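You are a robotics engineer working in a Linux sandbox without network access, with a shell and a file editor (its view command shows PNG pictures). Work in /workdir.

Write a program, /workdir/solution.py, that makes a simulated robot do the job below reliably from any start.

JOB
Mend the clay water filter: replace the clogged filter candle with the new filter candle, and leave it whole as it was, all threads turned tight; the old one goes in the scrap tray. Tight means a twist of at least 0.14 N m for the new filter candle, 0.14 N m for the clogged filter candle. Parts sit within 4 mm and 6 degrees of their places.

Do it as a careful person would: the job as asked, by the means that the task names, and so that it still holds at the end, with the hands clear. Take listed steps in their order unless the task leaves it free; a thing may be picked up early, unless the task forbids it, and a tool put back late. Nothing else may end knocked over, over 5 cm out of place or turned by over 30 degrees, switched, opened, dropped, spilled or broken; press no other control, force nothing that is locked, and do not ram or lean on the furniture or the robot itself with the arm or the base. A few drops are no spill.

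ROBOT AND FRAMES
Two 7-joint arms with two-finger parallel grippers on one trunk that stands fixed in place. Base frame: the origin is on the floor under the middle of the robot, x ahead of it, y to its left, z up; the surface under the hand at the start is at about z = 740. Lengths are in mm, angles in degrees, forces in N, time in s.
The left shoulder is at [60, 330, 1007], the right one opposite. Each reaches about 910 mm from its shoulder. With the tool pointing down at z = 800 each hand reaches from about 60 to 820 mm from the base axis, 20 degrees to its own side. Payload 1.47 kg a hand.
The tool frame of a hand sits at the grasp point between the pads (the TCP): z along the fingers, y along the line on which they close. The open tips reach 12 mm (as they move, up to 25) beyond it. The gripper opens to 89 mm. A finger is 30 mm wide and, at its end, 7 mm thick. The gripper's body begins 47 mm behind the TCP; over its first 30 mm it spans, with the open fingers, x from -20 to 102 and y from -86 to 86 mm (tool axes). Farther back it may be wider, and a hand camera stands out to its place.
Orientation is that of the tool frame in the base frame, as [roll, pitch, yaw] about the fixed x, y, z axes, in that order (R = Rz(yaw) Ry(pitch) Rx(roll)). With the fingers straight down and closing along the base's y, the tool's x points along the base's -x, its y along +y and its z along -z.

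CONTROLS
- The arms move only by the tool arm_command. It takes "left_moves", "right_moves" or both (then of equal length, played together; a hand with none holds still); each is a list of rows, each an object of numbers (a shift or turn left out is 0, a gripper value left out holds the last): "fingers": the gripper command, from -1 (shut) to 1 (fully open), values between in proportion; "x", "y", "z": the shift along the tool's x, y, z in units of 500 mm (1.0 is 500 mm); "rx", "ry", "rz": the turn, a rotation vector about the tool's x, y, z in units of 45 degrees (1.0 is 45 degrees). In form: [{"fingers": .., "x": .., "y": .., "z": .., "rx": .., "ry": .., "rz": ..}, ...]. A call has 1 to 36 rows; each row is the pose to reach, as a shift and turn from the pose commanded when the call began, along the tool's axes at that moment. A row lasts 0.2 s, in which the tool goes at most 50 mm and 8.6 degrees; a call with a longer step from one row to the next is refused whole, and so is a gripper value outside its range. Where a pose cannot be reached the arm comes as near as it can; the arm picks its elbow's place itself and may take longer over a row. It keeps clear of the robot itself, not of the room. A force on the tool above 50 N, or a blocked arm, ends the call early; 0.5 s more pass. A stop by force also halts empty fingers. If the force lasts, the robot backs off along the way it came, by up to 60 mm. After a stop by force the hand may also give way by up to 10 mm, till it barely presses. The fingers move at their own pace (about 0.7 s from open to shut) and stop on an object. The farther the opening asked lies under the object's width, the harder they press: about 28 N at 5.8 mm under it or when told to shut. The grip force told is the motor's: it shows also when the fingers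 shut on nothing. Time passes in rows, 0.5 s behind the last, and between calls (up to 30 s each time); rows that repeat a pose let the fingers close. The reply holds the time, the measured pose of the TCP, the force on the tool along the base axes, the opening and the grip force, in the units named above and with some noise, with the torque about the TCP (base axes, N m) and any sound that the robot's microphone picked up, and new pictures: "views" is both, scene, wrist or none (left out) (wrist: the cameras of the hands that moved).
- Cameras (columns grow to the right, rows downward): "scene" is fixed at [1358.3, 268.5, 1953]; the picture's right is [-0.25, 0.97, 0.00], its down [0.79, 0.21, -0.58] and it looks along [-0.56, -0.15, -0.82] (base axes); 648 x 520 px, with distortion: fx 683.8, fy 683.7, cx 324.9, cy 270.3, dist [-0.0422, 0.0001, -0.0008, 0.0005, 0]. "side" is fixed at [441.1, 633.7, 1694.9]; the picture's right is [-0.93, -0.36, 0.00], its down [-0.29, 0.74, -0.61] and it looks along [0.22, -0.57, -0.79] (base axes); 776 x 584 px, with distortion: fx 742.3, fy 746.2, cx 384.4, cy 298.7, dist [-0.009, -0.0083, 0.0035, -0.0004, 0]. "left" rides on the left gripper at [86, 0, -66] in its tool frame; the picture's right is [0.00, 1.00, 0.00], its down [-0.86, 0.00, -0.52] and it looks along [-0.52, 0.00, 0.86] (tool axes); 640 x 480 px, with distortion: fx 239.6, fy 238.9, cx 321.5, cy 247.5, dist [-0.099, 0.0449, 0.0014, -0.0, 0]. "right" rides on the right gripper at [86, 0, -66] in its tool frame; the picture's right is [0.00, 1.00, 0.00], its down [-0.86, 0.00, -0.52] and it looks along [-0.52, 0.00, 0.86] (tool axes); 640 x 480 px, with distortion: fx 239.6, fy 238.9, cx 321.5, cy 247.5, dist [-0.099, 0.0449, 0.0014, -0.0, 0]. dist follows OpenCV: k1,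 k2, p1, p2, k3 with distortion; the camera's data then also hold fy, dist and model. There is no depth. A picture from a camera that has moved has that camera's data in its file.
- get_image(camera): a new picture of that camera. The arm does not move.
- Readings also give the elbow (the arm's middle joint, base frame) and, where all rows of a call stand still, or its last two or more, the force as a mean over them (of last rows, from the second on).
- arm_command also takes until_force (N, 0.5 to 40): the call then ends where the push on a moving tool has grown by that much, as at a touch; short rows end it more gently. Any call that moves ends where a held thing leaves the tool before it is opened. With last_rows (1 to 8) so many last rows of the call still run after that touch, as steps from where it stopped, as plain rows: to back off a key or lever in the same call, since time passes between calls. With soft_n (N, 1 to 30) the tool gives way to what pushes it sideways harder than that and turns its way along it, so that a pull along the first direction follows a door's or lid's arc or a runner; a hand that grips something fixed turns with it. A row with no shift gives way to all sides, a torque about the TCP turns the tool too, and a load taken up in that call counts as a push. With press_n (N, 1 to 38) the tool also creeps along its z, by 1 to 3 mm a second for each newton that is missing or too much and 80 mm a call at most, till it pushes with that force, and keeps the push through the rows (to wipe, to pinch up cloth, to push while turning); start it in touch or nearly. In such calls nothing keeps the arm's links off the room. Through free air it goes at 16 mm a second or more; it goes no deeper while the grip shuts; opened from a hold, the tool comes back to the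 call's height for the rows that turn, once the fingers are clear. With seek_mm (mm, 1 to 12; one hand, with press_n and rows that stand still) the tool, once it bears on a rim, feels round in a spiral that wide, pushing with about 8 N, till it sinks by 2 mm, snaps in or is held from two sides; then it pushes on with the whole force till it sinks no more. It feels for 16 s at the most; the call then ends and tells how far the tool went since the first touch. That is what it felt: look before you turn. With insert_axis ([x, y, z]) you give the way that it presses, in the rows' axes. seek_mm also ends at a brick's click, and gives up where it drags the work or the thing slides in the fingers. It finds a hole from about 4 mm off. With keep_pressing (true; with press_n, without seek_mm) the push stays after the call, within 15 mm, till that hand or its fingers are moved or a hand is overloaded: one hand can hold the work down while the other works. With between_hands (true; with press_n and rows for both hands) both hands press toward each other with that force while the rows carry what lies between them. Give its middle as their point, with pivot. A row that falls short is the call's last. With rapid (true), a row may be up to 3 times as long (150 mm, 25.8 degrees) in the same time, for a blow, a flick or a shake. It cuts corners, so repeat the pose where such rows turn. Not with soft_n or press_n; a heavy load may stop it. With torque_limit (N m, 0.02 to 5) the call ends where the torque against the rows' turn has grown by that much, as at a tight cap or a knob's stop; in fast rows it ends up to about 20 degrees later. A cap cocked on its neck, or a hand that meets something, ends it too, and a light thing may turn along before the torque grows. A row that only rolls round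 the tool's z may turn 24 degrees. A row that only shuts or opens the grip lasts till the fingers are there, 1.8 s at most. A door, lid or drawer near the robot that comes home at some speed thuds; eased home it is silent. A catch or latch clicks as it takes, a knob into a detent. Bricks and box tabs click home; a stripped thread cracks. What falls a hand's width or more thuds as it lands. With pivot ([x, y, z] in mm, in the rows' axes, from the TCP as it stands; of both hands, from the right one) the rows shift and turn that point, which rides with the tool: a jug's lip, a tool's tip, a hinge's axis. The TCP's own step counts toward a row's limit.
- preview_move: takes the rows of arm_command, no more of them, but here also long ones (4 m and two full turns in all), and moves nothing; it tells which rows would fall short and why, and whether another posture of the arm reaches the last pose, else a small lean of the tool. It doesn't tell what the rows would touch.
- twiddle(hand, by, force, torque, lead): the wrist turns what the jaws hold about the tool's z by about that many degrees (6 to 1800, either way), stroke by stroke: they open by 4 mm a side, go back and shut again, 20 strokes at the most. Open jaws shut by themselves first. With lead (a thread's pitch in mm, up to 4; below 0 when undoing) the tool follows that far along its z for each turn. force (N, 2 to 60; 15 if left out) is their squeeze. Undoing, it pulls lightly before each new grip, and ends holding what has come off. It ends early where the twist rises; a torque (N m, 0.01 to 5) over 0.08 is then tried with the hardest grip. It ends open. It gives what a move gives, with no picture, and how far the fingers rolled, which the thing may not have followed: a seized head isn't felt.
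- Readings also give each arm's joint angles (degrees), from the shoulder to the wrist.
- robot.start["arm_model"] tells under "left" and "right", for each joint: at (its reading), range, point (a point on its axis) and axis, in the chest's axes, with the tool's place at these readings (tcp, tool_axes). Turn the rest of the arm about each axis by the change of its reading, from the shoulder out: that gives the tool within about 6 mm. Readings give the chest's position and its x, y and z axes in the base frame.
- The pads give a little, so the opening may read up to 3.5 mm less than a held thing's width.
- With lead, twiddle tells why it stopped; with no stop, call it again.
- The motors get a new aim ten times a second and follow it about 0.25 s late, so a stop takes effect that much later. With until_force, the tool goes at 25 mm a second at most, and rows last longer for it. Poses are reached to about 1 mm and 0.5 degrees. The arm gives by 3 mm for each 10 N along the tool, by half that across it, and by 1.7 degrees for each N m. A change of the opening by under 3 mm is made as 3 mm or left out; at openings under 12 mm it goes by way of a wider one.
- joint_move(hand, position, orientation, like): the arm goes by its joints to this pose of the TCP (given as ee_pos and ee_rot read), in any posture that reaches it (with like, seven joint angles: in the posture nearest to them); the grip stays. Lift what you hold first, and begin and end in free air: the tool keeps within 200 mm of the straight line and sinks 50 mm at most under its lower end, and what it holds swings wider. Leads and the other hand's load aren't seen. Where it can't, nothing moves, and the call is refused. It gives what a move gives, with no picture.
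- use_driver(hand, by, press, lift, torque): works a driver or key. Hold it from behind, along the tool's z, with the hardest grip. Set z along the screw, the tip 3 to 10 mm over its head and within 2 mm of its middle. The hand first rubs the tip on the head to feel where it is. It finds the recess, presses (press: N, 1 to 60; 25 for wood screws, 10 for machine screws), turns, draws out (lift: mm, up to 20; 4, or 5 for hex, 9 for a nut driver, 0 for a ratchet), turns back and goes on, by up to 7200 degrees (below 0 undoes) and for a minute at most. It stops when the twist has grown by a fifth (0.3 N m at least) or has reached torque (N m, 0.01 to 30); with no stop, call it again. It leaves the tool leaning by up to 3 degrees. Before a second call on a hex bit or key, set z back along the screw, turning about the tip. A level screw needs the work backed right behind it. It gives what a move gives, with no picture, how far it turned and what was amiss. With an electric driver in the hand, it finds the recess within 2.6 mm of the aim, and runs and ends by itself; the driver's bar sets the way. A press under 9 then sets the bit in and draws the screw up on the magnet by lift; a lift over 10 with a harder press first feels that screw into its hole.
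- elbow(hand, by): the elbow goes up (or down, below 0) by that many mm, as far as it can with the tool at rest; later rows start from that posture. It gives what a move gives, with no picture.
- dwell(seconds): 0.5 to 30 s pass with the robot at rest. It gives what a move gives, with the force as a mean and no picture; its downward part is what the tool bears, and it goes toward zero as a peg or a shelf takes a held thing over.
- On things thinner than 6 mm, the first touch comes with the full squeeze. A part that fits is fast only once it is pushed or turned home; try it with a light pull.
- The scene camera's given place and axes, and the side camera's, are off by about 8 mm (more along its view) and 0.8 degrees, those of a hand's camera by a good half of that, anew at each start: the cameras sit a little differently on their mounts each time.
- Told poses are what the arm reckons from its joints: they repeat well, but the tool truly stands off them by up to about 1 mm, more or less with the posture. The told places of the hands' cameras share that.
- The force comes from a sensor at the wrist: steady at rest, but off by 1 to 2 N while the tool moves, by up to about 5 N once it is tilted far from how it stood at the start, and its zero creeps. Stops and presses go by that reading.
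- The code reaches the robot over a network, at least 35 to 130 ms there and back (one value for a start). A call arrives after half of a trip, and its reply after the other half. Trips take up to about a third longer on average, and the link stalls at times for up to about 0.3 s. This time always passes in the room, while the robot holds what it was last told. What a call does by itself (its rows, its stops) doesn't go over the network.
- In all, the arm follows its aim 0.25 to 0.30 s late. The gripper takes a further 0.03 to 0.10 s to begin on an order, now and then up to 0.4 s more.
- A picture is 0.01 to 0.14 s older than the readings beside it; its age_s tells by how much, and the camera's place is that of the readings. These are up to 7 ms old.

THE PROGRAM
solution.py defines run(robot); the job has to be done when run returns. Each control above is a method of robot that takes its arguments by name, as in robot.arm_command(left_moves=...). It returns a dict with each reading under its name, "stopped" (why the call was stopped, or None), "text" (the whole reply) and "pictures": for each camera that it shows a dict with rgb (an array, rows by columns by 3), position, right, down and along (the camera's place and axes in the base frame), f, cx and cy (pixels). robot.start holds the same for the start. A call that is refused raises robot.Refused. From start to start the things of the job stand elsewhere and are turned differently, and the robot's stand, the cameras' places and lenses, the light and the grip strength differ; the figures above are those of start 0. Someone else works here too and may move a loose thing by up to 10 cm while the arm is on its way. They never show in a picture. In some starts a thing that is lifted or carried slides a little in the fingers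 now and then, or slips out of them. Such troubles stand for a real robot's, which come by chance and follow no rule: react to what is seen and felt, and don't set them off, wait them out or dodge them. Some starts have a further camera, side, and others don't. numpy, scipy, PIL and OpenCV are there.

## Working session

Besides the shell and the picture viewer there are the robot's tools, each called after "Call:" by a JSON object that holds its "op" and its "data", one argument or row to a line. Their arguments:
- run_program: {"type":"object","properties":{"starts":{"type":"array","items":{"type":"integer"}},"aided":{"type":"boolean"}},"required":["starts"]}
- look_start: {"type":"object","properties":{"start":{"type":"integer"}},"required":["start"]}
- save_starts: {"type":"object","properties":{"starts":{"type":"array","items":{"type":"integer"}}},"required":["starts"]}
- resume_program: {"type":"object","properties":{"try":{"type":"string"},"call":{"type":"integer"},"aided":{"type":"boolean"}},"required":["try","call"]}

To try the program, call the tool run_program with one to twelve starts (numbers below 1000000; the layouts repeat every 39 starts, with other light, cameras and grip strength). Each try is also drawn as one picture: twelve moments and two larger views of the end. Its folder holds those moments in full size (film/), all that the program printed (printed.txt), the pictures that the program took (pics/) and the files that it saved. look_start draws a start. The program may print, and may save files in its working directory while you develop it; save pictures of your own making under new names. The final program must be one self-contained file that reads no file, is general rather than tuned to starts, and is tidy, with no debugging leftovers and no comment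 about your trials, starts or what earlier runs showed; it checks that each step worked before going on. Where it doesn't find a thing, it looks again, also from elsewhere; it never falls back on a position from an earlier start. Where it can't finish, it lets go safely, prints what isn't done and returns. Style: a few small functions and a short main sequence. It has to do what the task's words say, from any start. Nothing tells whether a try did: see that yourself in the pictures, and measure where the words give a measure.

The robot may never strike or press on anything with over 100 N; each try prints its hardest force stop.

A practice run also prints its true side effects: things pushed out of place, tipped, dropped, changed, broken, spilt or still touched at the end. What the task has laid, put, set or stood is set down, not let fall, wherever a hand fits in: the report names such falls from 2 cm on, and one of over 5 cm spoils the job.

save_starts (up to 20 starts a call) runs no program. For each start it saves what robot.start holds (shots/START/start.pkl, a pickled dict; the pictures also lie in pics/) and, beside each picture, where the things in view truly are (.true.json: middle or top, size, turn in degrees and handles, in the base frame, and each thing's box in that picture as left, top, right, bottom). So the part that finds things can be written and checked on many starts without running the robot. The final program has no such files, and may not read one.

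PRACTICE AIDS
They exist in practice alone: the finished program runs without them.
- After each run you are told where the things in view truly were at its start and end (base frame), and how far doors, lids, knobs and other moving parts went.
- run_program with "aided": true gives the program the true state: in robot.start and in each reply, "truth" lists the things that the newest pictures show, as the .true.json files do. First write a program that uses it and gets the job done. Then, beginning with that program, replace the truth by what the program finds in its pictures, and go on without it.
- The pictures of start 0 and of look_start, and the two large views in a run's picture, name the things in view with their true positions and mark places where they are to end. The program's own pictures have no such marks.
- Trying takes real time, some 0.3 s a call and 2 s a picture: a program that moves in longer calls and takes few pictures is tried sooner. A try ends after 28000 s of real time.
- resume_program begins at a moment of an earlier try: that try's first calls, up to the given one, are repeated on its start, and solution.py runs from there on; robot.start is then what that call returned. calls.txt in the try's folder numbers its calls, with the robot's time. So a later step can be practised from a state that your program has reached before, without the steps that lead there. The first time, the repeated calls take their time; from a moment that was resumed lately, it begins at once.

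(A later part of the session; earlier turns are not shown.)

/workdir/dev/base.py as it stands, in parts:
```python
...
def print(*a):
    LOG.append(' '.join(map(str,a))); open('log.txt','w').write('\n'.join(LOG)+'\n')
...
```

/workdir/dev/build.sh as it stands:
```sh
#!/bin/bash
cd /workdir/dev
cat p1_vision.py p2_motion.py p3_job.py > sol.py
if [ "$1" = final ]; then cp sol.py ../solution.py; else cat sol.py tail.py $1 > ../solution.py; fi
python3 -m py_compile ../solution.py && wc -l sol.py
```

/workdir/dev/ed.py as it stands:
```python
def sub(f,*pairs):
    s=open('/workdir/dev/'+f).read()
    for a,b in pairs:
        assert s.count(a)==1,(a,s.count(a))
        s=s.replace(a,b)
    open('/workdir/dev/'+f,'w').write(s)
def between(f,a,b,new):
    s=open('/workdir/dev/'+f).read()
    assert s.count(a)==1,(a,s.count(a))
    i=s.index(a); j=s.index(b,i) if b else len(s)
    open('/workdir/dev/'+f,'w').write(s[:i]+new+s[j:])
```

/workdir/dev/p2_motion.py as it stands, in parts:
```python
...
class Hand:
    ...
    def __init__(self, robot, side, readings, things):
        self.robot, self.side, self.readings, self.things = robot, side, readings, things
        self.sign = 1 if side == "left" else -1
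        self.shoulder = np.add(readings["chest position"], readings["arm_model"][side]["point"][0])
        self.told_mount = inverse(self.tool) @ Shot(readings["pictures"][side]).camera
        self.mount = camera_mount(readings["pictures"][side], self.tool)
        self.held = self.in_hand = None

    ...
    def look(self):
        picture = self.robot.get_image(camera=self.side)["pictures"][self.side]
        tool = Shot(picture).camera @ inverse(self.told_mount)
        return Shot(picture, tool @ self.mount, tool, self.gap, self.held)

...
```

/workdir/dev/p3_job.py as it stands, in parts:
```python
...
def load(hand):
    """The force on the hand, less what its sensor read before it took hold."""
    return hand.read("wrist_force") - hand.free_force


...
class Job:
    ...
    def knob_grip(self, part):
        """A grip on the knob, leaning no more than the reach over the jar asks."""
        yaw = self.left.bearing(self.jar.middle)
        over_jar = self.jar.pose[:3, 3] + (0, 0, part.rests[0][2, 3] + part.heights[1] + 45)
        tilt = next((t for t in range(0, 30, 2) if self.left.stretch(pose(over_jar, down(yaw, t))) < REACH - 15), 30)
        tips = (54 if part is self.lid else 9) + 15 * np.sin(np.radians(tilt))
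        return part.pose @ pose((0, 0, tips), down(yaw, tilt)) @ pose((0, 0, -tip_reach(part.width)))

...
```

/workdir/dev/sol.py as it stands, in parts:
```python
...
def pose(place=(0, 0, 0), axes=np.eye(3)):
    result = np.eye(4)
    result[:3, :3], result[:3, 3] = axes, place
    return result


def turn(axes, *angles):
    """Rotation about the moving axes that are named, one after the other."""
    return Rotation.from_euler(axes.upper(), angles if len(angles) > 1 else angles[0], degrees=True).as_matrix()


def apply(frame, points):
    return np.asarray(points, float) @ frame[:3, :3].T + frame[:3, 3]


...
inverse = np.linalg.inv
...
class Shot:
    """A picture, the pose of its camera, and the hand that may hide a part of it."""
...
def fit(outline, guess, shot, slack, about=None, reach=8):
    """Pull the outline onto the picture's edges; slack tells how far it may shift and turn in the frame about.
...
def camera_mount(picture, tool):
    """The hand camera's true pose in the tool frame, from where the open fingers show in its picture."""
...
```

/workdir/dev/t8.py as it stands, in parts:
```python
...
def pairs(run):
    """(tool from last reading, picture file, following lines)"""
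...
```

```bash
cd /workdir/dev; python3 - <<'E'
from ed import *
sub('p2_motion.py',
("""        self.told_mount = inverse(self.tool) @ Shot(readings["pictures"][side]).camera
""",""),
("""        tool = Shot(picture).camera @ inverse(self.told_mount)
        return Shot(picture, tool @ self.mount, tool, self.gap, self.held)""","""        return Shot(picture, self.tool @ self.mount, self.tool, self.gap, self.held)"""))
sub('p3_job.py',("(54 if part is self.lid else 9)","(45 if part is self.lid else 6.5)"))
E
./build.sh; cat > t9.py <<'E'
from t8 import *
for s in (0,1,2,5):
    d=pickle.load(open(f'/workdir/shots/{s}/start.pkl','rb'))
    T=pose(d['left_ee_pos'],turn('zyx',*d['left_ee_rot'][::-1])); mount=camera_mount(d['pictures']['left'],T)
    print('start',s,mount[:3,3])
    for T,g,f,nxt in pairs(f'/workdir/runs/008_start{s}'):
        m=re.match(r'\s+(spot|hold) (\w+) .*T\[(.*?)\]',nxt)
        if not m: continue
        tr=np.array(m[3].split(','),float)
        out,h=(lid_outline,35) if m[2]=='lid' else (sieve_outline,17.5)
        sh=Shot(load(f),T@mount,T,g)
        p,share=fit(out,pose(tr-(0,0,h)),sh,(10,10,0.5,0.3,0.3,0.01))
        p2,share2=fit(out,pose(tr-(0,0,h)),sh,(10,10,8,2,2,0.01))
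        print('  ',m[1],m[2],tr,apply(p,(0,0,h))-tr,round(share,2),'free',apply(p2,(0,0,h))-tr,round(share2,2))
E
python3 t9.py
```

```text
935 sol.py
start 0 [ 82.38   0.8  -58.46]
   spot lid [630. -50. 903.] [-0.51  0.96  0.27] 0.77 free [-0.93  0.23  0.36] 0.85
   hold lid [631. -48. 903.] [-1.02  0.8   0.48] 0.71 free [-1.29  0.58  1.31] 0.76
   hold lid [627. -45. 927.] [-0.69  0.94  0.72] 0.71 free [-0.3   1.88  1.62] 0.81
   hold lid [627. -29. 927.] [-0.43 -0.31  0.34] 0.48 free [-1.39  0.15  2.12] 0.76
   hold lid [627. -45. 927.] [-1.19  1.61  0.59] 0.76 free [-0.58  2.41  1.56] 0.83
   hold lid [626. -30. 927.] [-0.89  0.67  0.39] 0.5 free [-1.56  0.26  2.22] 0.74
   hold lid [627. -45. 927.] [-0.97  1.67  0.69] 0.71 free [-0.53  1.99  1.17] 0.83
   hold lid [748. 430. 799.] [-0.96  0.51  0.3 ] 0.93 free [-0.75  1.39  0.66] 0.9
   spot lid [749. 430. 775.] [-0.5   0.29  0.25] 1.0 free [-1.3   0.62  1.24] 1.0
   spot sieve [630. -50. 878.] [0.23 0.64 0.18] 0.95 free [-0.01  0.51  0.4 ] 0.9
   hold sieve [631. -48. 879.] [ 0.17 -0.29 -0.62] 0.93 free [ 0.05 -0.43 -0.45] 0.95
   hold sieve [631. -49. 904.] [ 0.61  0.31 -0.02] 0.9 free [0.48 0.16 0.18] 1.0
   hold sieve [631. -33. 904.] [-0.43 -0.8  -0.52] 0.93 free [-0.55 -0.93 -0.38] 1.0
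   hold sieve [631. -48. 903.] [ 0.37 -0.08 -0.26] 0.93 free [ 0.26 -0.22 -0.14] 0.95
   hold sieve [631. -33. 903.] [ 0.08 -0.37  0.06] 0.88 free [-0.05 -0.53  0.31] 0.93
   hold sieve [631. -48. 903.] [-0.12  0.12 -0.19] 0.93 free [-0.24 -0.03 -0.01] 1.0
   hold sieve [708. 210. 782.] [ 0.16 -0.02 -0.15] 0.93 free [0.15 0.09 0.07] 0.93
   spot sieve [708. 211. 757.] [-0.13 -0.63  0.22] 0.82 free [-0.17 -0.37  2.12] 0.9
start 1 [ 93.44   1.22 -63.56]
   spot lid [580.   0. 903.] [-0.52  1.17 -0.04] 0.81 free [-0.31  1.11 -0.17] 0.81
   hold lid [581.   1. 903.] [-1.47  1.12  0.21] 0.74 free [-1.46  1.07  0.29] 0.74
   hold lid [581.   1. 928.] [-1.04  0.95 -0.07] 0.74 free [-0.28  1.43  0.45] 0.83
   hold lid [581.  16. 927.] [-1.26  0.69  0.21] 0.5 free [-1.34  0.32  1.87] 0.69
   hold lid [581.   1. 928.] [-0.61  1.53 -0.2 ] 0.71 free [0.1  2.12 0.09] 0.88
   hold lid [581.  16. 928.] [-0.12  0.53  0.03] 0.55 free [-0.56  0.66  1.42] 0.64
   hold lid [581.   1. 928.] [-0.87  0.92  0.21] 0.74 free [-0.16  1.65  0.85] 0.79
   hold lid [619. 431. 799.] [-0.12  0.22 -0.02] 0.95 free [-0.49  0.5   0.35] 0.95
   spot lid [618. 431. 775.] [-0.02  0.4   0.1 ] 1.0 free [-0.04  0.83  0.46] 1.0
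   spot sieve [580.   0. 878.] [ 0.34 -0.43 -0.21] 0.98 free [ 0.14 -0.57 -0.16] 0.98
   hold sieve [580.   0. 879.] [ 0.99  0.24 -0.63] 0.86 free [ 0.42 -0.09 -1.3 ] 0.91
   hold sieve [580.   0. 903.] [ 0.78 -0.21 -0.61] 0.91 free [ 0.72 -0.29 -0.59] 0.93
   hold sieve [580.  15. 904.] [ 0.65 -0.33 -0.62] 0.86 free [ 0.21 -0.6  -1.18] 0.93
   hold sieve [580.   0. 903.] [ 0.61 -0.51 -0.69] 0.98 free [ 0.5 -0.6 -0.8] 0.93
   hold sieve [580.  15. 903.] [ 0.17 -0.11 -0.46] 0.91 free [ 0.11 -0.19 -0.4 ] 0.91
   hold sieve [580.   0. 903.] [ 0.58 -0.01 -0.68] 0.98 free [ 0.51 -0.1  -0.68] 0.93
   hold sieve [657. 211. 784.] [ 1.27  0.12 -0.36] 0.86 free [ 0.55 -0.25 -0.62] 0.93
   spot sieve [657. 212. 757.] [ 1.29 -0.54 -0.45] 0.83 free [ 1.24 -0.66  0.83] 0.95
start 2 [ 76.62  -1.01 -59.87]
   spot lid [630. -50. 903.] [-1.39  2.47 -0.22] 0.81 free [-1.58  1.84 -0.7 ] 0.85
   hold lid [632. -47. 903.] [-1.58  1.92 -0.11] 0.76 free [-1.87  1.32 -0.33] 0.73
   hold lid [630. -46. 928.] [-1.73  1.99  0.01] 0.68 free [-1.29  1.52 -0.46] 0.63
   hold lid [630. -31. 928.] [-2.2   2.01 -0.32] 0.49 free [-1.01  1.15  1.17] 0.49
   hold lid [630. -45. 927.] [-1.96  1.22  0.04] 0.66 free [-1.23  1.19  0.58] 0.73
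   hold lid [630. -30. 927.] [-1.39  1.37  0.09] 0.46 free [-0.23  2.98  0.67] 0.54
   hold lid [630. -45. 927.] [-1.8   1.43  0.26] 0.68 free [-2.06  0.82  0.05] 0.68
   hold lid [671. 399. 800.] [-1.32  1.13 -0.14] 1.0 free [-1.43  1.08 -0.14] 1.0
   spot lid [674. 397. 775.] [-1.83  1.15 -0.11] 0.94 free [-1.93  1.79  0.07] 0.96
   spot sieve [630. -50. 878.] [-0.03  0.63 -0.46] 0.97 free [-0.28  0.36 -0.6 ] 0.9
   hold sieve [632. -47. 879.] [ 0.05  0.19 -0.82] 0.84 free [-0.55 -0.43 -1.52] 0.84
   hold sieve [631. -47. 903.] [ 0.58  0.85 -0.41] 0.78 free [ 0.25  0.3  -0.73] 0.88
   hold sieve [631. -33. 903.] [ 0.53  0.66 -0.6 ] 0.82 free [ 0.05  0.07 -1.09] 0.86
   hold sieve [631. -47. 903.] [ 0.63  0.42 -0.41] 0.84 free [ 0.11 -0.25 -0.9 ] 0.92
   hold sieve [631. -32. 903.] [ 0.51  0.29 -0.75] 0.8 free [-0.02 -0.31 -1.33] 0.84
   hold sieve [631. -47. 903.] [ 0.65  0.21 -0.65] 0.82 free [ 0.16 -0.38 -1.23] 0.88
   hold sieve [700. 191. 784.] [ 1.58  0.68 -0.26] 0.76 free [ 0.28 -0.28 -0.81] 0.78
   spot sieve [700. 190. 757.] [ 0.16  0.96 -0.28] 0.82 free [-0.37  0.79  0.74] 0.92
start 5 [ 85.55   1.96 -68.51]
   spot lid [580.   0. 903.] [-0.71  1.36 -0.29] 0.85 free [-0.33  1.54 -1.02] 0.83
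   hold lid [580.   0. 903.] [-0.85  1.57 -0.16] 0.76 free [-0.01  2.18  0.55] 0.79
   hold lid [580.   0. 928.] [-0.71  1.34 -0.38] 0.71 free [ 0.41  1.94 -0.  ] 0.83
   hold lid [580.  15. 928.] [-1.3   0.07  0.2 ] 0.51 free [-0.95  0.93  0.75] 0.61
   hold lid [580.   0. 928.] [-0.51  1.6  -0.52] 0.73 free [ 0.38  2.24 -0.22] 0.74
   hold lid [580.  15. 928.] [-0.99  0.13  0.14] 0.54 free [-0.56  0.84  0.48] 0.63
   hold lid [580.   0. 928.] [-0.7   1.   -0.46] 0.71 free [ 0.26  1.53 -0.1 ] 0.83
   hold lid [651. 450. 799.] [-0.44  1.32 -0.32] 0.98 free [-1.11  1.25 -0.46] 0.95
   spot lid [652. 449. 775.] [-0.96  1.4  -0.42] 0.94 free [-1.09  1.9  -0.43] 0.94
   spot sieve [580.   0. 878.] [ 0.58  0.42 -0.7 ] 0.97 free [ 0.45  0.39 -0.88] 0.97
   hold sieve [580.   0. 879.] [-0.08 -0.43 -0.25] 0.56 free [-0.13 -0.23 -1.74] 0.98
   hold sieve [579.   0. 904.] [ 0.65 -0.33 -1.02] 1.0 free [ 0.56 -0.37 -1.42] 0.98
   hold sieve [579.  14. 904.] [ 0.23  0.18 -0.62] 0.71 free [ 0.17  0.26 -1.46] 0.98
   hold sieve [580.  -1. 903.] [ 0.02  0.58 -0.79] 0.98 free [-0.04  0.54 -1.02] 0.98
   hold sieve [580.  14. 904.] [-0.27  0.13 -0.44] 0.62 free [-0.33  0.26 -1.59] 0.98
   hold sieve [580.   0. 903.] [ 0.   -0.12 -0.67] 0.98 free [-0.05 -0.17 -0.82] 0.98
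   hold sieve [660. 231. 785.] [ 1.81  0.48 -0.55] 0.76 free [ 0.58 -0.26 -1.16] 0.84
   spot sieve [661. 230. 757.] [ 0.88  1.02 -0.19] 0.95 free [0.49 0.86 0.65] 0.92
```

Call:
{"op": "run_program", "data": {
  "starts": [0,1,2,3],
  "aided": true
}}

```text
start 0: the program ran to its end; ended at 1541 s after 1371 calls; force stops 0; side effects: fl jar was pushed out of place; fl candle is still touched; picture: runs/009_start0/film.png
truly, at the start (base frame, mm): clay lid middle [630.0, -50.0, 903.0], turned -90.0 degrees; new filter candle middle [676.0, -210.0, 766.0], turned -133.0 degrees; scrap top [515.0, 170.0, 744.0], turned -90.0 degrees; scrap tray middle [515.0, 170.0, 754.0], turned -90.0 degrees; candle block middle [520.0, -240.0, 749.0], turned -90.0 degrees; upper filter jar middle [630.0, -50.0, 808.0], turned -90.0 degrees
truly, at the end (base frame, mm): filter sieve middle [710.0, 211.0, 757.0], turned -91.0 degrees; clay lid middle [753.0, 428.0, 775.0], turned -90.0 degrees; new filter candle middle [350.0, -329.0, 1035.0], turned 47.0 degrees; clogged filter candle middle [516.0, 176.0, 770.0], turned -28.0 degrees; scrap top [515.0, 170.0, 744.0], turned -90.0 degrees; upper filter jar middle [350.0, -329.0, 1034.0], turned -15.0 degrees; candle block middle [520.0, -239.0, 749.0], turned -90.0 degrees; scrap tray middle [515.0, 170.0, 754.0], turned -90.0 degrees
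Setback: the new candle slipped out of the fingers.
Setback: the new candle slipped out of the fingers.
Setback: the candle does not get tight.
Setback: the right hand could not get where it should.
Setback: the right hand could not get where it should.
Setback: the right hand could not get where it should.
Not done: screw in the new candle, put back the sieve, put back the lid.

start 1: the program ran to its end; ended at 151 s after 87 calls; force stops 0; side effects: none; picture: runs/009_start1/film.png
truly, at the start (base frame, mm): clay lid middle [580.0, 0.0, 903.0], turned -90.0 degrees; new filter candle middle [510.0, -263.0, 766.0], turned 27.0 degrees; scrap top [465.0, 220.0, 744.0], turned -90.0 degrees; scrap tray middle [465.0, 220.0, 754.0], turned -90.0 degrees; candle block middle [470.0, -190.0, 749.0], turned -90.0 degrees; upper filter jar middle [580.0, 0.0, 808.0], turned -90.0 degrees
truly, at the end (base frame, mm): filter sieve middle [580.0, 0.0, 878.0], turned -90.0 degrees; clay lid middle [619.0, 276.0, 778.0], turned 66.0 degrees; new filter candle middle [510.0, -263.0, 766.0], turned 27.0 degrees; scrap top [464.0, 222.0, 744.0], turned -89.0 degrees; scrap tray middle [464.0, 222.0, 754.0], turned -89.0 degrees; candle block middle [470.0, -190.0, 749.0], turned -90.0 degrees
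Setback: the lid slipped out of the fingers.
Setback: the lid does not stay in sight.
Setback: the lid does not stay in sight.
Setback: the lid does not stay in sight.
Not done: take off the lid, take out the sieve, scrap the clogged candle, screw in the new candle, put back the sieve, put back the lid.

start 2: the program ran to its end; ended at 680 s after 530 calls; force stops 0; side effects: none; picture: runs/009_start2/film.png
truly, at the start (base frame, mm): clay lid middle [630.0, -50.0, 903.0], turned -90.0 degrees; new filter candle middle [571.0, -335.0, 766.0], turned 55.0 degrees; scrap top [515.0, 170.0, 744.0], turned -90.0 degrees; candle block middle [520.0, -240.0, 749.0], turned -90.0 degrees; scrap tray middle [515.0, 170.0, 754.0], turned -90.0 degrees
truly, at the end (base frame, mm): clay lid middle [641.0, -20.0, 903.0], turned -90.0 degrees; new filter candle middle [641.0, -21.0, 809.0], turned -91.0 degrees; clogged filter candle middle [523.0, 169.0, 770.0], turned -24.0 degrees; scrap top [515.0, 170.0, 744.0], turned -90.0 degrees; candle block middle [520.0, -239.0, 749.0], turned -90.0 degrees; scrap tray middle [515.0, 170.0, 754.0], turned -90.0 degrees
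The filter is mended.

start 3: the program ran to its end; ended at 522 s after 346 calls; force stops 0; side effects: none; picture: runs/009_start3/film.png
truly, at the start (base frame, mm): clay lid middle [630.0, -50.0, 903.0], turned -90.0 degrees; new filter candle middle [447.0, -116.0, 766.0], turned 40.0 degrees; scrap top [515.0, 170.0, 744.0], turned -90.0 degrees; scrap tray middle [515.0, 170.0, 754.0], turned -90.0 degrees; candle block middle [520.0, -240.0, 749.0], turned -90.0 degrees; upper filter jar middle [630.0, -50.0, 808.0], turned -90.0 degrees
truly, at the end (base frame, mm): clay lid middle [630.0, -45.0, 903.0], turned -90.0 degrees; new filter candle middle [630.0, -45.0, 809.0], turned 66.0 degrees; clogged filter candle middle [522.0, 171.0, 770.0], turned 142.0 degrees; scrap top [515.0, 170.0, 744.0], turned -90.0 degrees; candle block middle [520.0, -240.0, 749.0], turned -90.0 degrees; scrap tray middle [515.0, 170.0, 754.0], turned -90.0 degrees
Setback: the right hand could not get where it should.
The filter is mended.
```

```bash
cd /workdir/runs; cut -c1-210 009_start1/log.txt | sed -n 1,40p
```

```text
> survey
#1 image right no readings
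#2 image left no readings
   spot filter True [0.74, 0.7, 0.61, 0.08] [574.0 -5.4 838.9] ax[0.0, 0.001, 1.0] yaw -0.0 T[580.0, 0.0, 808.0] y-90.0 t0
   spot tray True [0.66, 0.44, 0.44, 0.72] [469.1 220.4 753.9] ax[0.0, 0.0, 1.0] yaw 89.7 T[465.0, 220.0, 754.0] y-90.0 t0
   spot block True [0.86, 0.86, 0.23, 0.32] [468.3 -192.1 749.0] ax[-0.0, 0.0, 1.0] yaw 0.3 T[470.0, -190.0, 749.0] y-90.0 t0
   spot new candle True [0.89, 0.5, 0.5, 0.52, 0.63, 0.3, 0.33] [506.4 -266.8 766.2] ax[0.899, 0.437, -0.024] yaw -154.0 T[510.0, -263.0, 766.0] y27.0 t91
> take_off lid
#3 [7] r n22  p[350.6 -303.5 1133.9] r[179.9 0.0 28.8] F[0.0 0.1 0.0] Mz0.0 g88.9 q7 -16 el[-53, -384, 1277]  
#4 [9] r n7  p[349.6 -330.1 1056.9] r[180.0 0.0 0.1] F[0.0 -0.3 -0.2] Mz-0.01 g88.9 q7 6 el[-74, -370, 1270]  
#5 [15] l n22  p[573.6 -5.5 1086.4] r[-180.0 0.0 -33.3] F[0.0 0.1 -0.3] Mz0.0 g88.9 q7 -4 el[222, 205, 1223]  
#6 [17] l n4  p[574.1 -5.4 990.5] r[-180.0 -0.2 -32.8] F[0.1 0.0 0.1] Mz0.0 g88.9 q7 -5 el[202, 205, 1237]  
#7 image left no readings
   spot lid True [0.75] [579.5 0.8 902.9] ax[0.001, 0.0, 1.0] yaw -0.0 T[580.0, 0.0, 903.0] y-90.0 t0
> take lid
#8 [18] l n4  p[579.4 0.5 971.4] r[179.9 0.3 -33.3] F[-0.1 0.0 0.0] Mz0.0 g88.9 q7 -6 el[206, 205, 1234]  
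#9 [21] l n7 {'until_force': 6} p[579.9 0.9 936.3] r[-180.0 -0.1 -33.3] F[0.2 0.0 0.0] Mz0.0 g88.9 q7 -7 el[207, 202, 1232]  
#10 [22] l n1  p[579.7 1.1 936.5] r[179.9 -0.1 -33.3] F[-0.9 -0.8 0.1] Mz0.02 g35.7 q7 -7 el[207, 203, 1233]  
#11 [23] l n5  p[580.0 1.1 961.4] r[179.9 -0.1 -33.3] F[-0.1 0.0 -4.7] Mz0.0 g35.7 q7 -6 el[206, 206, 1235]  
#12 [25] l n17  p[594.1 160.8 991.8] r[179.9 -0.1 -33.0] F[0.3 0.4 -0.1] Mz0.0 g0.0 q7 -20 el[182, 266, 1271] stopped in row 6 (left hand): the held thing left the tool; the commanded pose is now the measured o
! SETBACK take_off the lid slipped out of the fingers
> let_go
#13 [26] l n1  p[594.2 160.9 991.5] r[179.9 -0.1 -33.0] F[0.0 -0.1 0.1] Mz0.0 g66.1 q7 -20 el[182, 266, 1271]  
> take_off lid
#14 [28] l n5  p[594.3 160.5 1047.3] r[179.9 -0.1 -33.0] F[-0.1 0.0 0.0] Mz0.01 g88.9 q7 -20 el[182, 269, 1272]  
#15 image left no readings
   spot lid False [0.19, 0.17, 0.19, 0.27, 0.23] [594.1 160.7 958.2] ax[-0.001, 0.002, 1.0] yaw 0.1 T[619.0, 276.0, 778.0] y66.0 t147
> look_around lid
#16 [31] l n8  p[562.0 195.3 1047.1] r[179.9 -24.9 -15.2] F[-0.3 0.0 -0.3] Mz0.01 g88.9 q7 4 el[67, 348, 1304]  
#17 image left no readings
   spot lid False [0.09, 0.33, 0.4, 0.35, 0.44, 0.23, 0.25] [594.1 160.7 958.2] ax[-0.001, 0.002, 1.0] yaw 0.1 T[619.0, 276.0, 778.0] y66.0 t147
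#18 [34] l n12  p[622.2 535.8 1047.5] r[180.0 -25.1 20.2] F[-0.2 0.0 -0.2] Mz0.0 g88.9 q7 -4 el[140, 341, 1294]  
#19 image left no readings
   spot lid True [0.13, 0.55, 0.55, 0.19, 0.27, 0.32, 0.35] [618.7 277.2 775.0] ax[-0.0, 0.0, 1.0] yaw 0.0 T[619.0, 276.0, 778.0] y66.0 t147
#20 [38] l n15  p[618.0 277.1 862.7] r[179.9 -0.1 -33.1] F[-0.1 0.1 -0.3] Mz0.01 g88.9 q7 -36 el[221, 276, 1252]  
#21 image left no readings
   spot lid False [0.15, 0.12, 0.2, 0.13, 0.13] [618.7 277.2 775.0] ax[-0.0, 0.0, 1.0] yaw 0.0 T[619.0, 276.0, 778.0] y66.0 t147
> look_around lid
#22 [41] l n12  p[563.1 195.2 1047.4] r[180.0 -24.9 -15.0] F[-0.3 0.2 -0.1] Mz0.0 g88.9 q7 4 el[67, 345, 1304]  
#23 image left no readings
```

View /workdir/runs/009_start1/film.png

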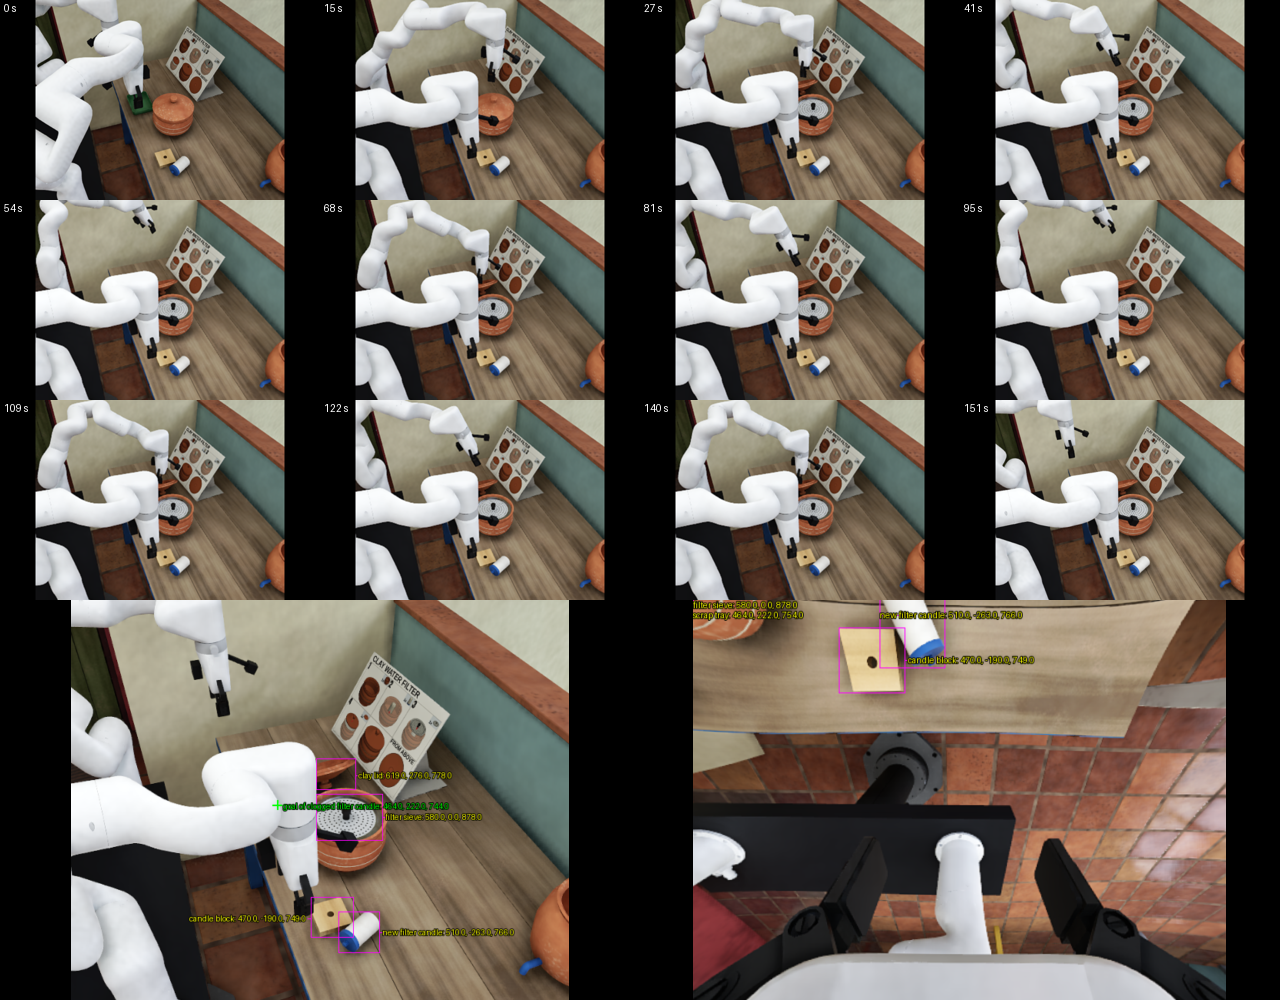

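```bash
cd /workdir/runs; grep -n "^>\|^!\|^<" 009_start0/log.txt | grep -v "thread_holds\|touch_down\|choose" | head -60 | cut -c1-150; cut -c1-200 009_start0/log.txt | sed -n '/> scrap_old/,/> fit_new/p' | sed 's/ el\[.*\]//' | head -150
```

```text
1:> survey
8:> take_off lid
15:> take lid
32:> take_off sieve
36:> take sieve
53:> scrap_old
55:> pick_candle clogged candle
59:> take clogged candle
64:> unscrew
115:> lay_candle
134:> fit_new
140:> pick_candle new candle
145:> take new candle
151:> stand_in_block
175:> pick_candle new candle
179:> take new candle
186:> screw_in
207:> tighten
532:! SETBACK tighten the new candle slipped out of the fingers
533:! SETBACK screw_in the new candle slipped out of the fingers
534:! SETBACK fit_new the new candle slipped out of the fingers
535:> let_go
537:> fit_new
546:> pick_candle new candle
551:> take new candle
556:> unscrew
605:> screw_in
631:> tighten
921:! SETBACK tighten the new candle slipped out of the fingers
922:! SETBACK screw_in the new candle slipped out of the fingers
923:! SETBACK fit_new the new candle slipped out of the fingers
924:> let_go
926:> fit_new
935:> pick_candle new candle
940:> take new candle
945:> unscrew
993:> screw_in
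1020:> tighten
1453:! SETBACK tighten the candle does not get tight
1454:! SETBACK screw_in the candle does not get tight
1455:! SETBACK fit_new the candle does not get tight
1456:> let_go
1457:> lay_candle
1472:! SETBACK lay_candle there is no room to put the new candle down
1473:! SETBACK let_go there is no room to put the new candle down
1474:> fit_new
1476:! SETBACK fit_new the right hand could not get where it should
1477:> let_go
1478:> lay_candle
1493:! SETBACK lay_candle there is no room to put the new candle down
1494:! SETBACK let_go there is no room to put the new candle down
1497:> let_go
1498:> lay_candle
1513:! SETBACK lay_candle there is no room to put the new candle down
1514:! SETBACK let_go there is no room to put the new candle down
1516:> let_go
1517:> lay_candle
1532:! SETBACK lay_candle there is no room to put the new candle down
1533:! SETBACK let_go there is no room to put the new candle down
> scrap_old
#34 [60] l n18  p[349.3 329.3 1056.8] r[-179.8 -0.1 -0.1] F[-0.1 0.3 0.3] Mz0.01 g88.7 q7 24  
> pick_candle clogged candle
#35 [66] r n23  p[624.9 -52.9 904.6] r[180.0 0.1 -123.9] F[-0.1 0.3 -0.2] Mz0.0 g88.7 q7 149  
#36 image right no readings
   spot clogged candle True [0.46, 0.8] [630.6 -48.3 806.1] ax[-0.017, -0.025, 1.0] yaw -0.0 T[630.0, -50.0, 809.0] y-90.0 t0
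> take clogged candle
#37 [67] r n1  p[624.9 -52.9 904.8] r[180.0 0.2 -123.9] F[-0.2 0.3 -0.2] Mz0.0 g65.9 q7 149  
#38 [69] r n5  p[630.0 -50.2 875.6] r[180.0 1.7 -123.9] F[-0.3 0.2 -0.3] Mz0.0 g65.9 q7 148  
#39 [71] r n7 {'until_force': 6} p[629.7 -49.0 841.2] r[179.9 1.7 -123.4] F[-0.1 0.3 -0.3] Mz0.0 g65.9 q7 148  
#40 [72] r n1  p[630.0 -49.1 841.5] r[180.0 1.7 -123.4] F[-0.6 0.0 2.3] Mz0.0 g50.0 q7 148  
> unscrew
> thread_holds
#41 [74] r n2  p[630.0 -49.1 841.5] r[180.0 1.7 -123.4] F[0.9 0.6 -1.8] Mz0.0 g50.0 q7 148  
#42 [74] r n2  p[630.0 -49.1 841.5] r[180.0 1.7 -123.4] F[1.0 0.8 -4.8] Mz0.0 g50.0 q7 148  
< thread_holds True
#43 [77] r n10 {'press_n': 8} p[629.8 -49.1 841.9] r[-179.9 1.4 -83.5] F[-6.2 -2.7 7.5] Mz-0.04 g50.0 q7 111  
#44 [81] r n15 {'press_n': 3} p[630.3 -49.7 844.1] r[179.5 0.7 176.6] F[-1.4 -0.5 3.1] Mz-0.03 g50.0 q7 -130  
> thread_holds
#45 [82] r n2  p[630.3 -49.7 844.1] r[179.5 0.8 176.5] F[-0.2 -1.9 2.1] Mz-0.04 g50.0 q7 -130  
#46 [83] r n2  p[630.3 -49.7 844.1] r[179.4 0.8 176.5] F[1.7 0.2 -0.1] Mz0.01 g50.0 q7 -130  
#47 [84] r n2  p[630.3 -49.7 844.1] r[179.4 0.8 176.4] F[3.1 1.1 -2.4] Mz0.02 g50.0 q7 -130  
#48 [85] r n2  p[630.3 -49.7 844.1] r[179.4 0.7 176.5] F[0.8 0.5 -5.0] Mz-0.03 g50.0 q7 -130  
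< thread_holds True
#49 [87] r n1  p[630.4 -49.7 844.3] r[179.4 0.8 176.5] F[-0.2 0.3 -0.2] Mz-0.01 g65.9 q7 -130  
#50 [90] r n15  p[630.7 -49.0 847.2] r[-179.8 1.5 -123.4] F[0.2 0.1 -0.1] Mz0.0 g65.9 q7 146  
#51 [92] r n1  p[629.9 -48.9 847.0] r[-180.0 1.5 -123.6] F[-3.6 0.1 0.7] Mz0.01 g49.2 q7 146  
#52 [93] r n2  p[629.9 -48.9 847.0] r[-180.0 1.5 -123.6] F[-1.0 2.5 -0.4] Mz0.02 g49.2 q7 146  
#53 [97] r n17 {'press_n': 3} p[630.6 -49.7 849.4] r[179.4 0.8 176.7] F[-1.3 0.9 3.6] Mz-0.04 g49.2 q7 -132  
> thread_holds
#54 [98] r n2  p[630.5 -49.7 849.4] r[179.4 0.9 176.7] F[3.7 3.7 -0.5] Mz0.02 g49.2 q7 -132  
#55 [99] r n2  p[630.5 -49.7 849.4] r[179.4 1.0 176.6] F[2.1 1.4 -1.6] Mz0.01 g49.2 q7 -132  
#56 [100] r n2  p[630.5 -49.7 849.4] r[179.4 1.0 176.5] F[2.5 1.2 -3.5] Mz0.02 g49.2 q7 -132  
#57 [101] r n2  p[630.5 -49.7 849.4] r[179.4 0.9 176.5] F[-0.9 -1.0 -6.3] Mz0.0 g49.2 q7 -132  
< thread_holds True
#58 [103] r n1  p[630.7 -49.5 849.8] r[179.4 1.0 176.5] F[-0.1 0.3 -0.1] Mz0.0 g65.5 q7 -132  
#59 [106] r n15  p[630.6 -48.1 853.3] r[179.9 1.7 -123.6] F[-0.2 0.3 -0.3] Mz0.0 g65.9 q7 145  
#60 [108] r n1  p[630.5 -48.0 853.8] r[179.9 1.6 -123.5] F[-3.3 -0.9 0.6] Mz-0.01 g50.0 q7 145  
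#61 [109] r n2  p[630.4 -48.0 853.7] r[179.9 1.7 -123.5] F[-1.2 0.0 1.8] Mz-0.01 g50.0 q7 145  
#62 [113] r n17 {'press_n': 3} p[631.3 -49.6 856.3] r[179.5 0.9 176.5] F[-0.5 -2.4 3.7] Mz-0.04 g50.0 q7 -133  
> thread_holds
#63 [114] r n2  p[631.2 -49.6 856.3] r[179.5 0.9 176.5] F[3.8 0.9 -0.3] Mz0.01 g50.0 q7 -133  
#64 [115] r n2  p[631.3 -49.6 856.3] r[179.5 0.9 176.4] F[2.7 1.0 -2.6] Mz0.01 g50.0 q7 -133  
#65 [116] r n2  p[631.3 -49.7 856.3] r[179.4 0.9 176.4] F[3.2 1.2 -5.1] Mz0.03 g50.0 q7 -133  
< thread_holds True
#66 [118] r n1  p[631.3 -49.4 856.3] r[179.5 0.9 176.4] F[0.0 0.1 0.1] Mz-0.01 g65.9 q7 -133  
#67 [122] r n15  p[631.8 -49.2 858.9] r[-180.0 1.9 -123.6] F[-0.3 0.3 -0.6] Mz0.0 g65.9 q7 143  
#68 [123] r n1  p[630.7 -47.6 859.2] r[179.9 1.8 -123.4] F[-0.2 2.7 -0.2] Mz-0.01 g50.0 q7 143  
#69 [124] r n2  p[630.7 -47.6 859.2] r[179.9 1.8 -123.4] F[-0.3 2.6 -0.2] Mz-0.01 g50.0 q7 143  
#70 [128] r n17 {'press_n': 3} p[631.4 -50.3 861.2] r[179.1 0.6 176.2] F[-1.9 -1.6 2.2] Mz-0.01 g50.0 q7 -134  
> thread_holds
#71 [129] r n2  p[631.0 -50.1 861.3] r[179.1 0.9 176.2] F[-0.9 -2.3 -1.3] Mz0.0 g50.0 q7 -134  
#72 [130] r n2  p[630.7 -50.2 862.6] r[179.0 0.9 176.2] F[-0.1 -2.3 -2.1] Mz0.0 g50.0 q7 -134  
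#73 [131] r n2  p[631.6 -49.4 863.9] r[178.6 1.0 176.2] F[0.2 0.1 -1.8] Mz0.0 g50.0 q7 -134  
#74 [132] r n2  p[631.7 -49.6 865.7] r[178.6 1.0 176.2] F[0.0 0.1 -2.0] Mz0.0 g50.0 q7 -134  
#75 [133] r n2  p[631.7 -49.6 866.4] r[178.6 1.0 176.2] F[-0.1 0.1 -1.8] Mz0.0 g50.0 q7 -134  
< thread_holds False
#76 [135] r n5  p[631.5 -49.6 892.3] r[178.6 1.0 176.2] F[0.0 0.2 -1.8] Mz-0.01 g50.0 q7 -135  
#77 [141] r n22  p[506.0 157.4 960.3] r[-180.0 0.2 48.1] F[-0.1 0.0 -2.1] Mz0.0 g50.0 q7 6  
#78 [142] r n3  p[506.9 159.0 884.1] r[-179.9 -0.1 47.1] F[0.1 0.1 -1.9] Mz0.0 g49.6 q7 8  
#79 image right no readings
   spot tray True [0.67, 0.67, 0.47, 0.2, 0.4] [515.0 170.5 753.8] ax[-0.001, 0.0, 1.0] yaw 89.9 T[515.0, 170.0, 754.0] y-90.0 t0
> lay_candle
> choose
#80 preview every row is in reach
< choose (60, 20)
#81 [147] r n14  p[491.1 134.4 840.0] r[-179.7 -68.2 59.8] F[-0.7 -0.6 -1.4] Mz-0.04 g49.6 q7 -3  
#82 image right no readings
   hold clogged candle [0.28, 0.27, 0.36, 0.33] change [0.0 0.0 0.0 0.0 -0.0 0.0] [514.2 170.5 826.0] tilt 69.8 T[512.0, 169.0, 826.0] y-65.0 t68
#83 [148] r n2  p[491.6 134.6 810.9] r[179.5 -68.7 60.6] F[-0.6 -0.6 -1.5] Mz-0.03 g49.6 q7 -5  
> touch_down
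#84 [150] r n12 {'until_force': 3.5} p[492.4 134.6 795.4] r[179.9 -69.2 60.3] F[-0.6 -0.6 0.1] Mz-0.05 g49.6 q7 -6 stopped in row 9 (right hand): the force on the tool changed by a
< touch_down -0.2968967270853682
#85 [151] r n1  p[492.4 134.6 795.6] r[179.9 -68.5 60.3] F[-0.6 -0.9 0.2] Mz-0.02 g65.5 q7 -6  
#86 [152] r n3  p[466.7 90.1 815.6] r[179.8 -68.5 60.3] F[-0.8 -0.7 -0.1] Mz-0.05 g65.9 q7 -6  
#87 [156] r n15  p[474.9 127.0 912.1] r[-179.8 -0.1 47.7] F[-0.1 0.2 -0.3] Mz-0.01 g88.7 q7 16  
#88 image right no readings
   spot clogged candle True [0.39, 0.5, 0.5, 0.76, 0.59, 0.59, 0.17, 0.13] [516.3 177.3 772.9] ax[-0.503, -0.86, -0.082] yaw 60.4 T[516.0, 176.0, 770.0] y-28.0 t91
#89 [158] r n4  p[476.2 132.6 902.3] r[179.9 0.2 47.8] F[0.2 0.3 -0.4] Mz-0.01 g88.7 q7 17  
#90 image right no readings
   spot clogged candle True [0.85] [516.6 177.3 773.0] ax[-0.506, -0.858, -0.082] yaw 60.2 T[516.0, 176.0, 770.0] y-28.0 t91
> fit_new
```

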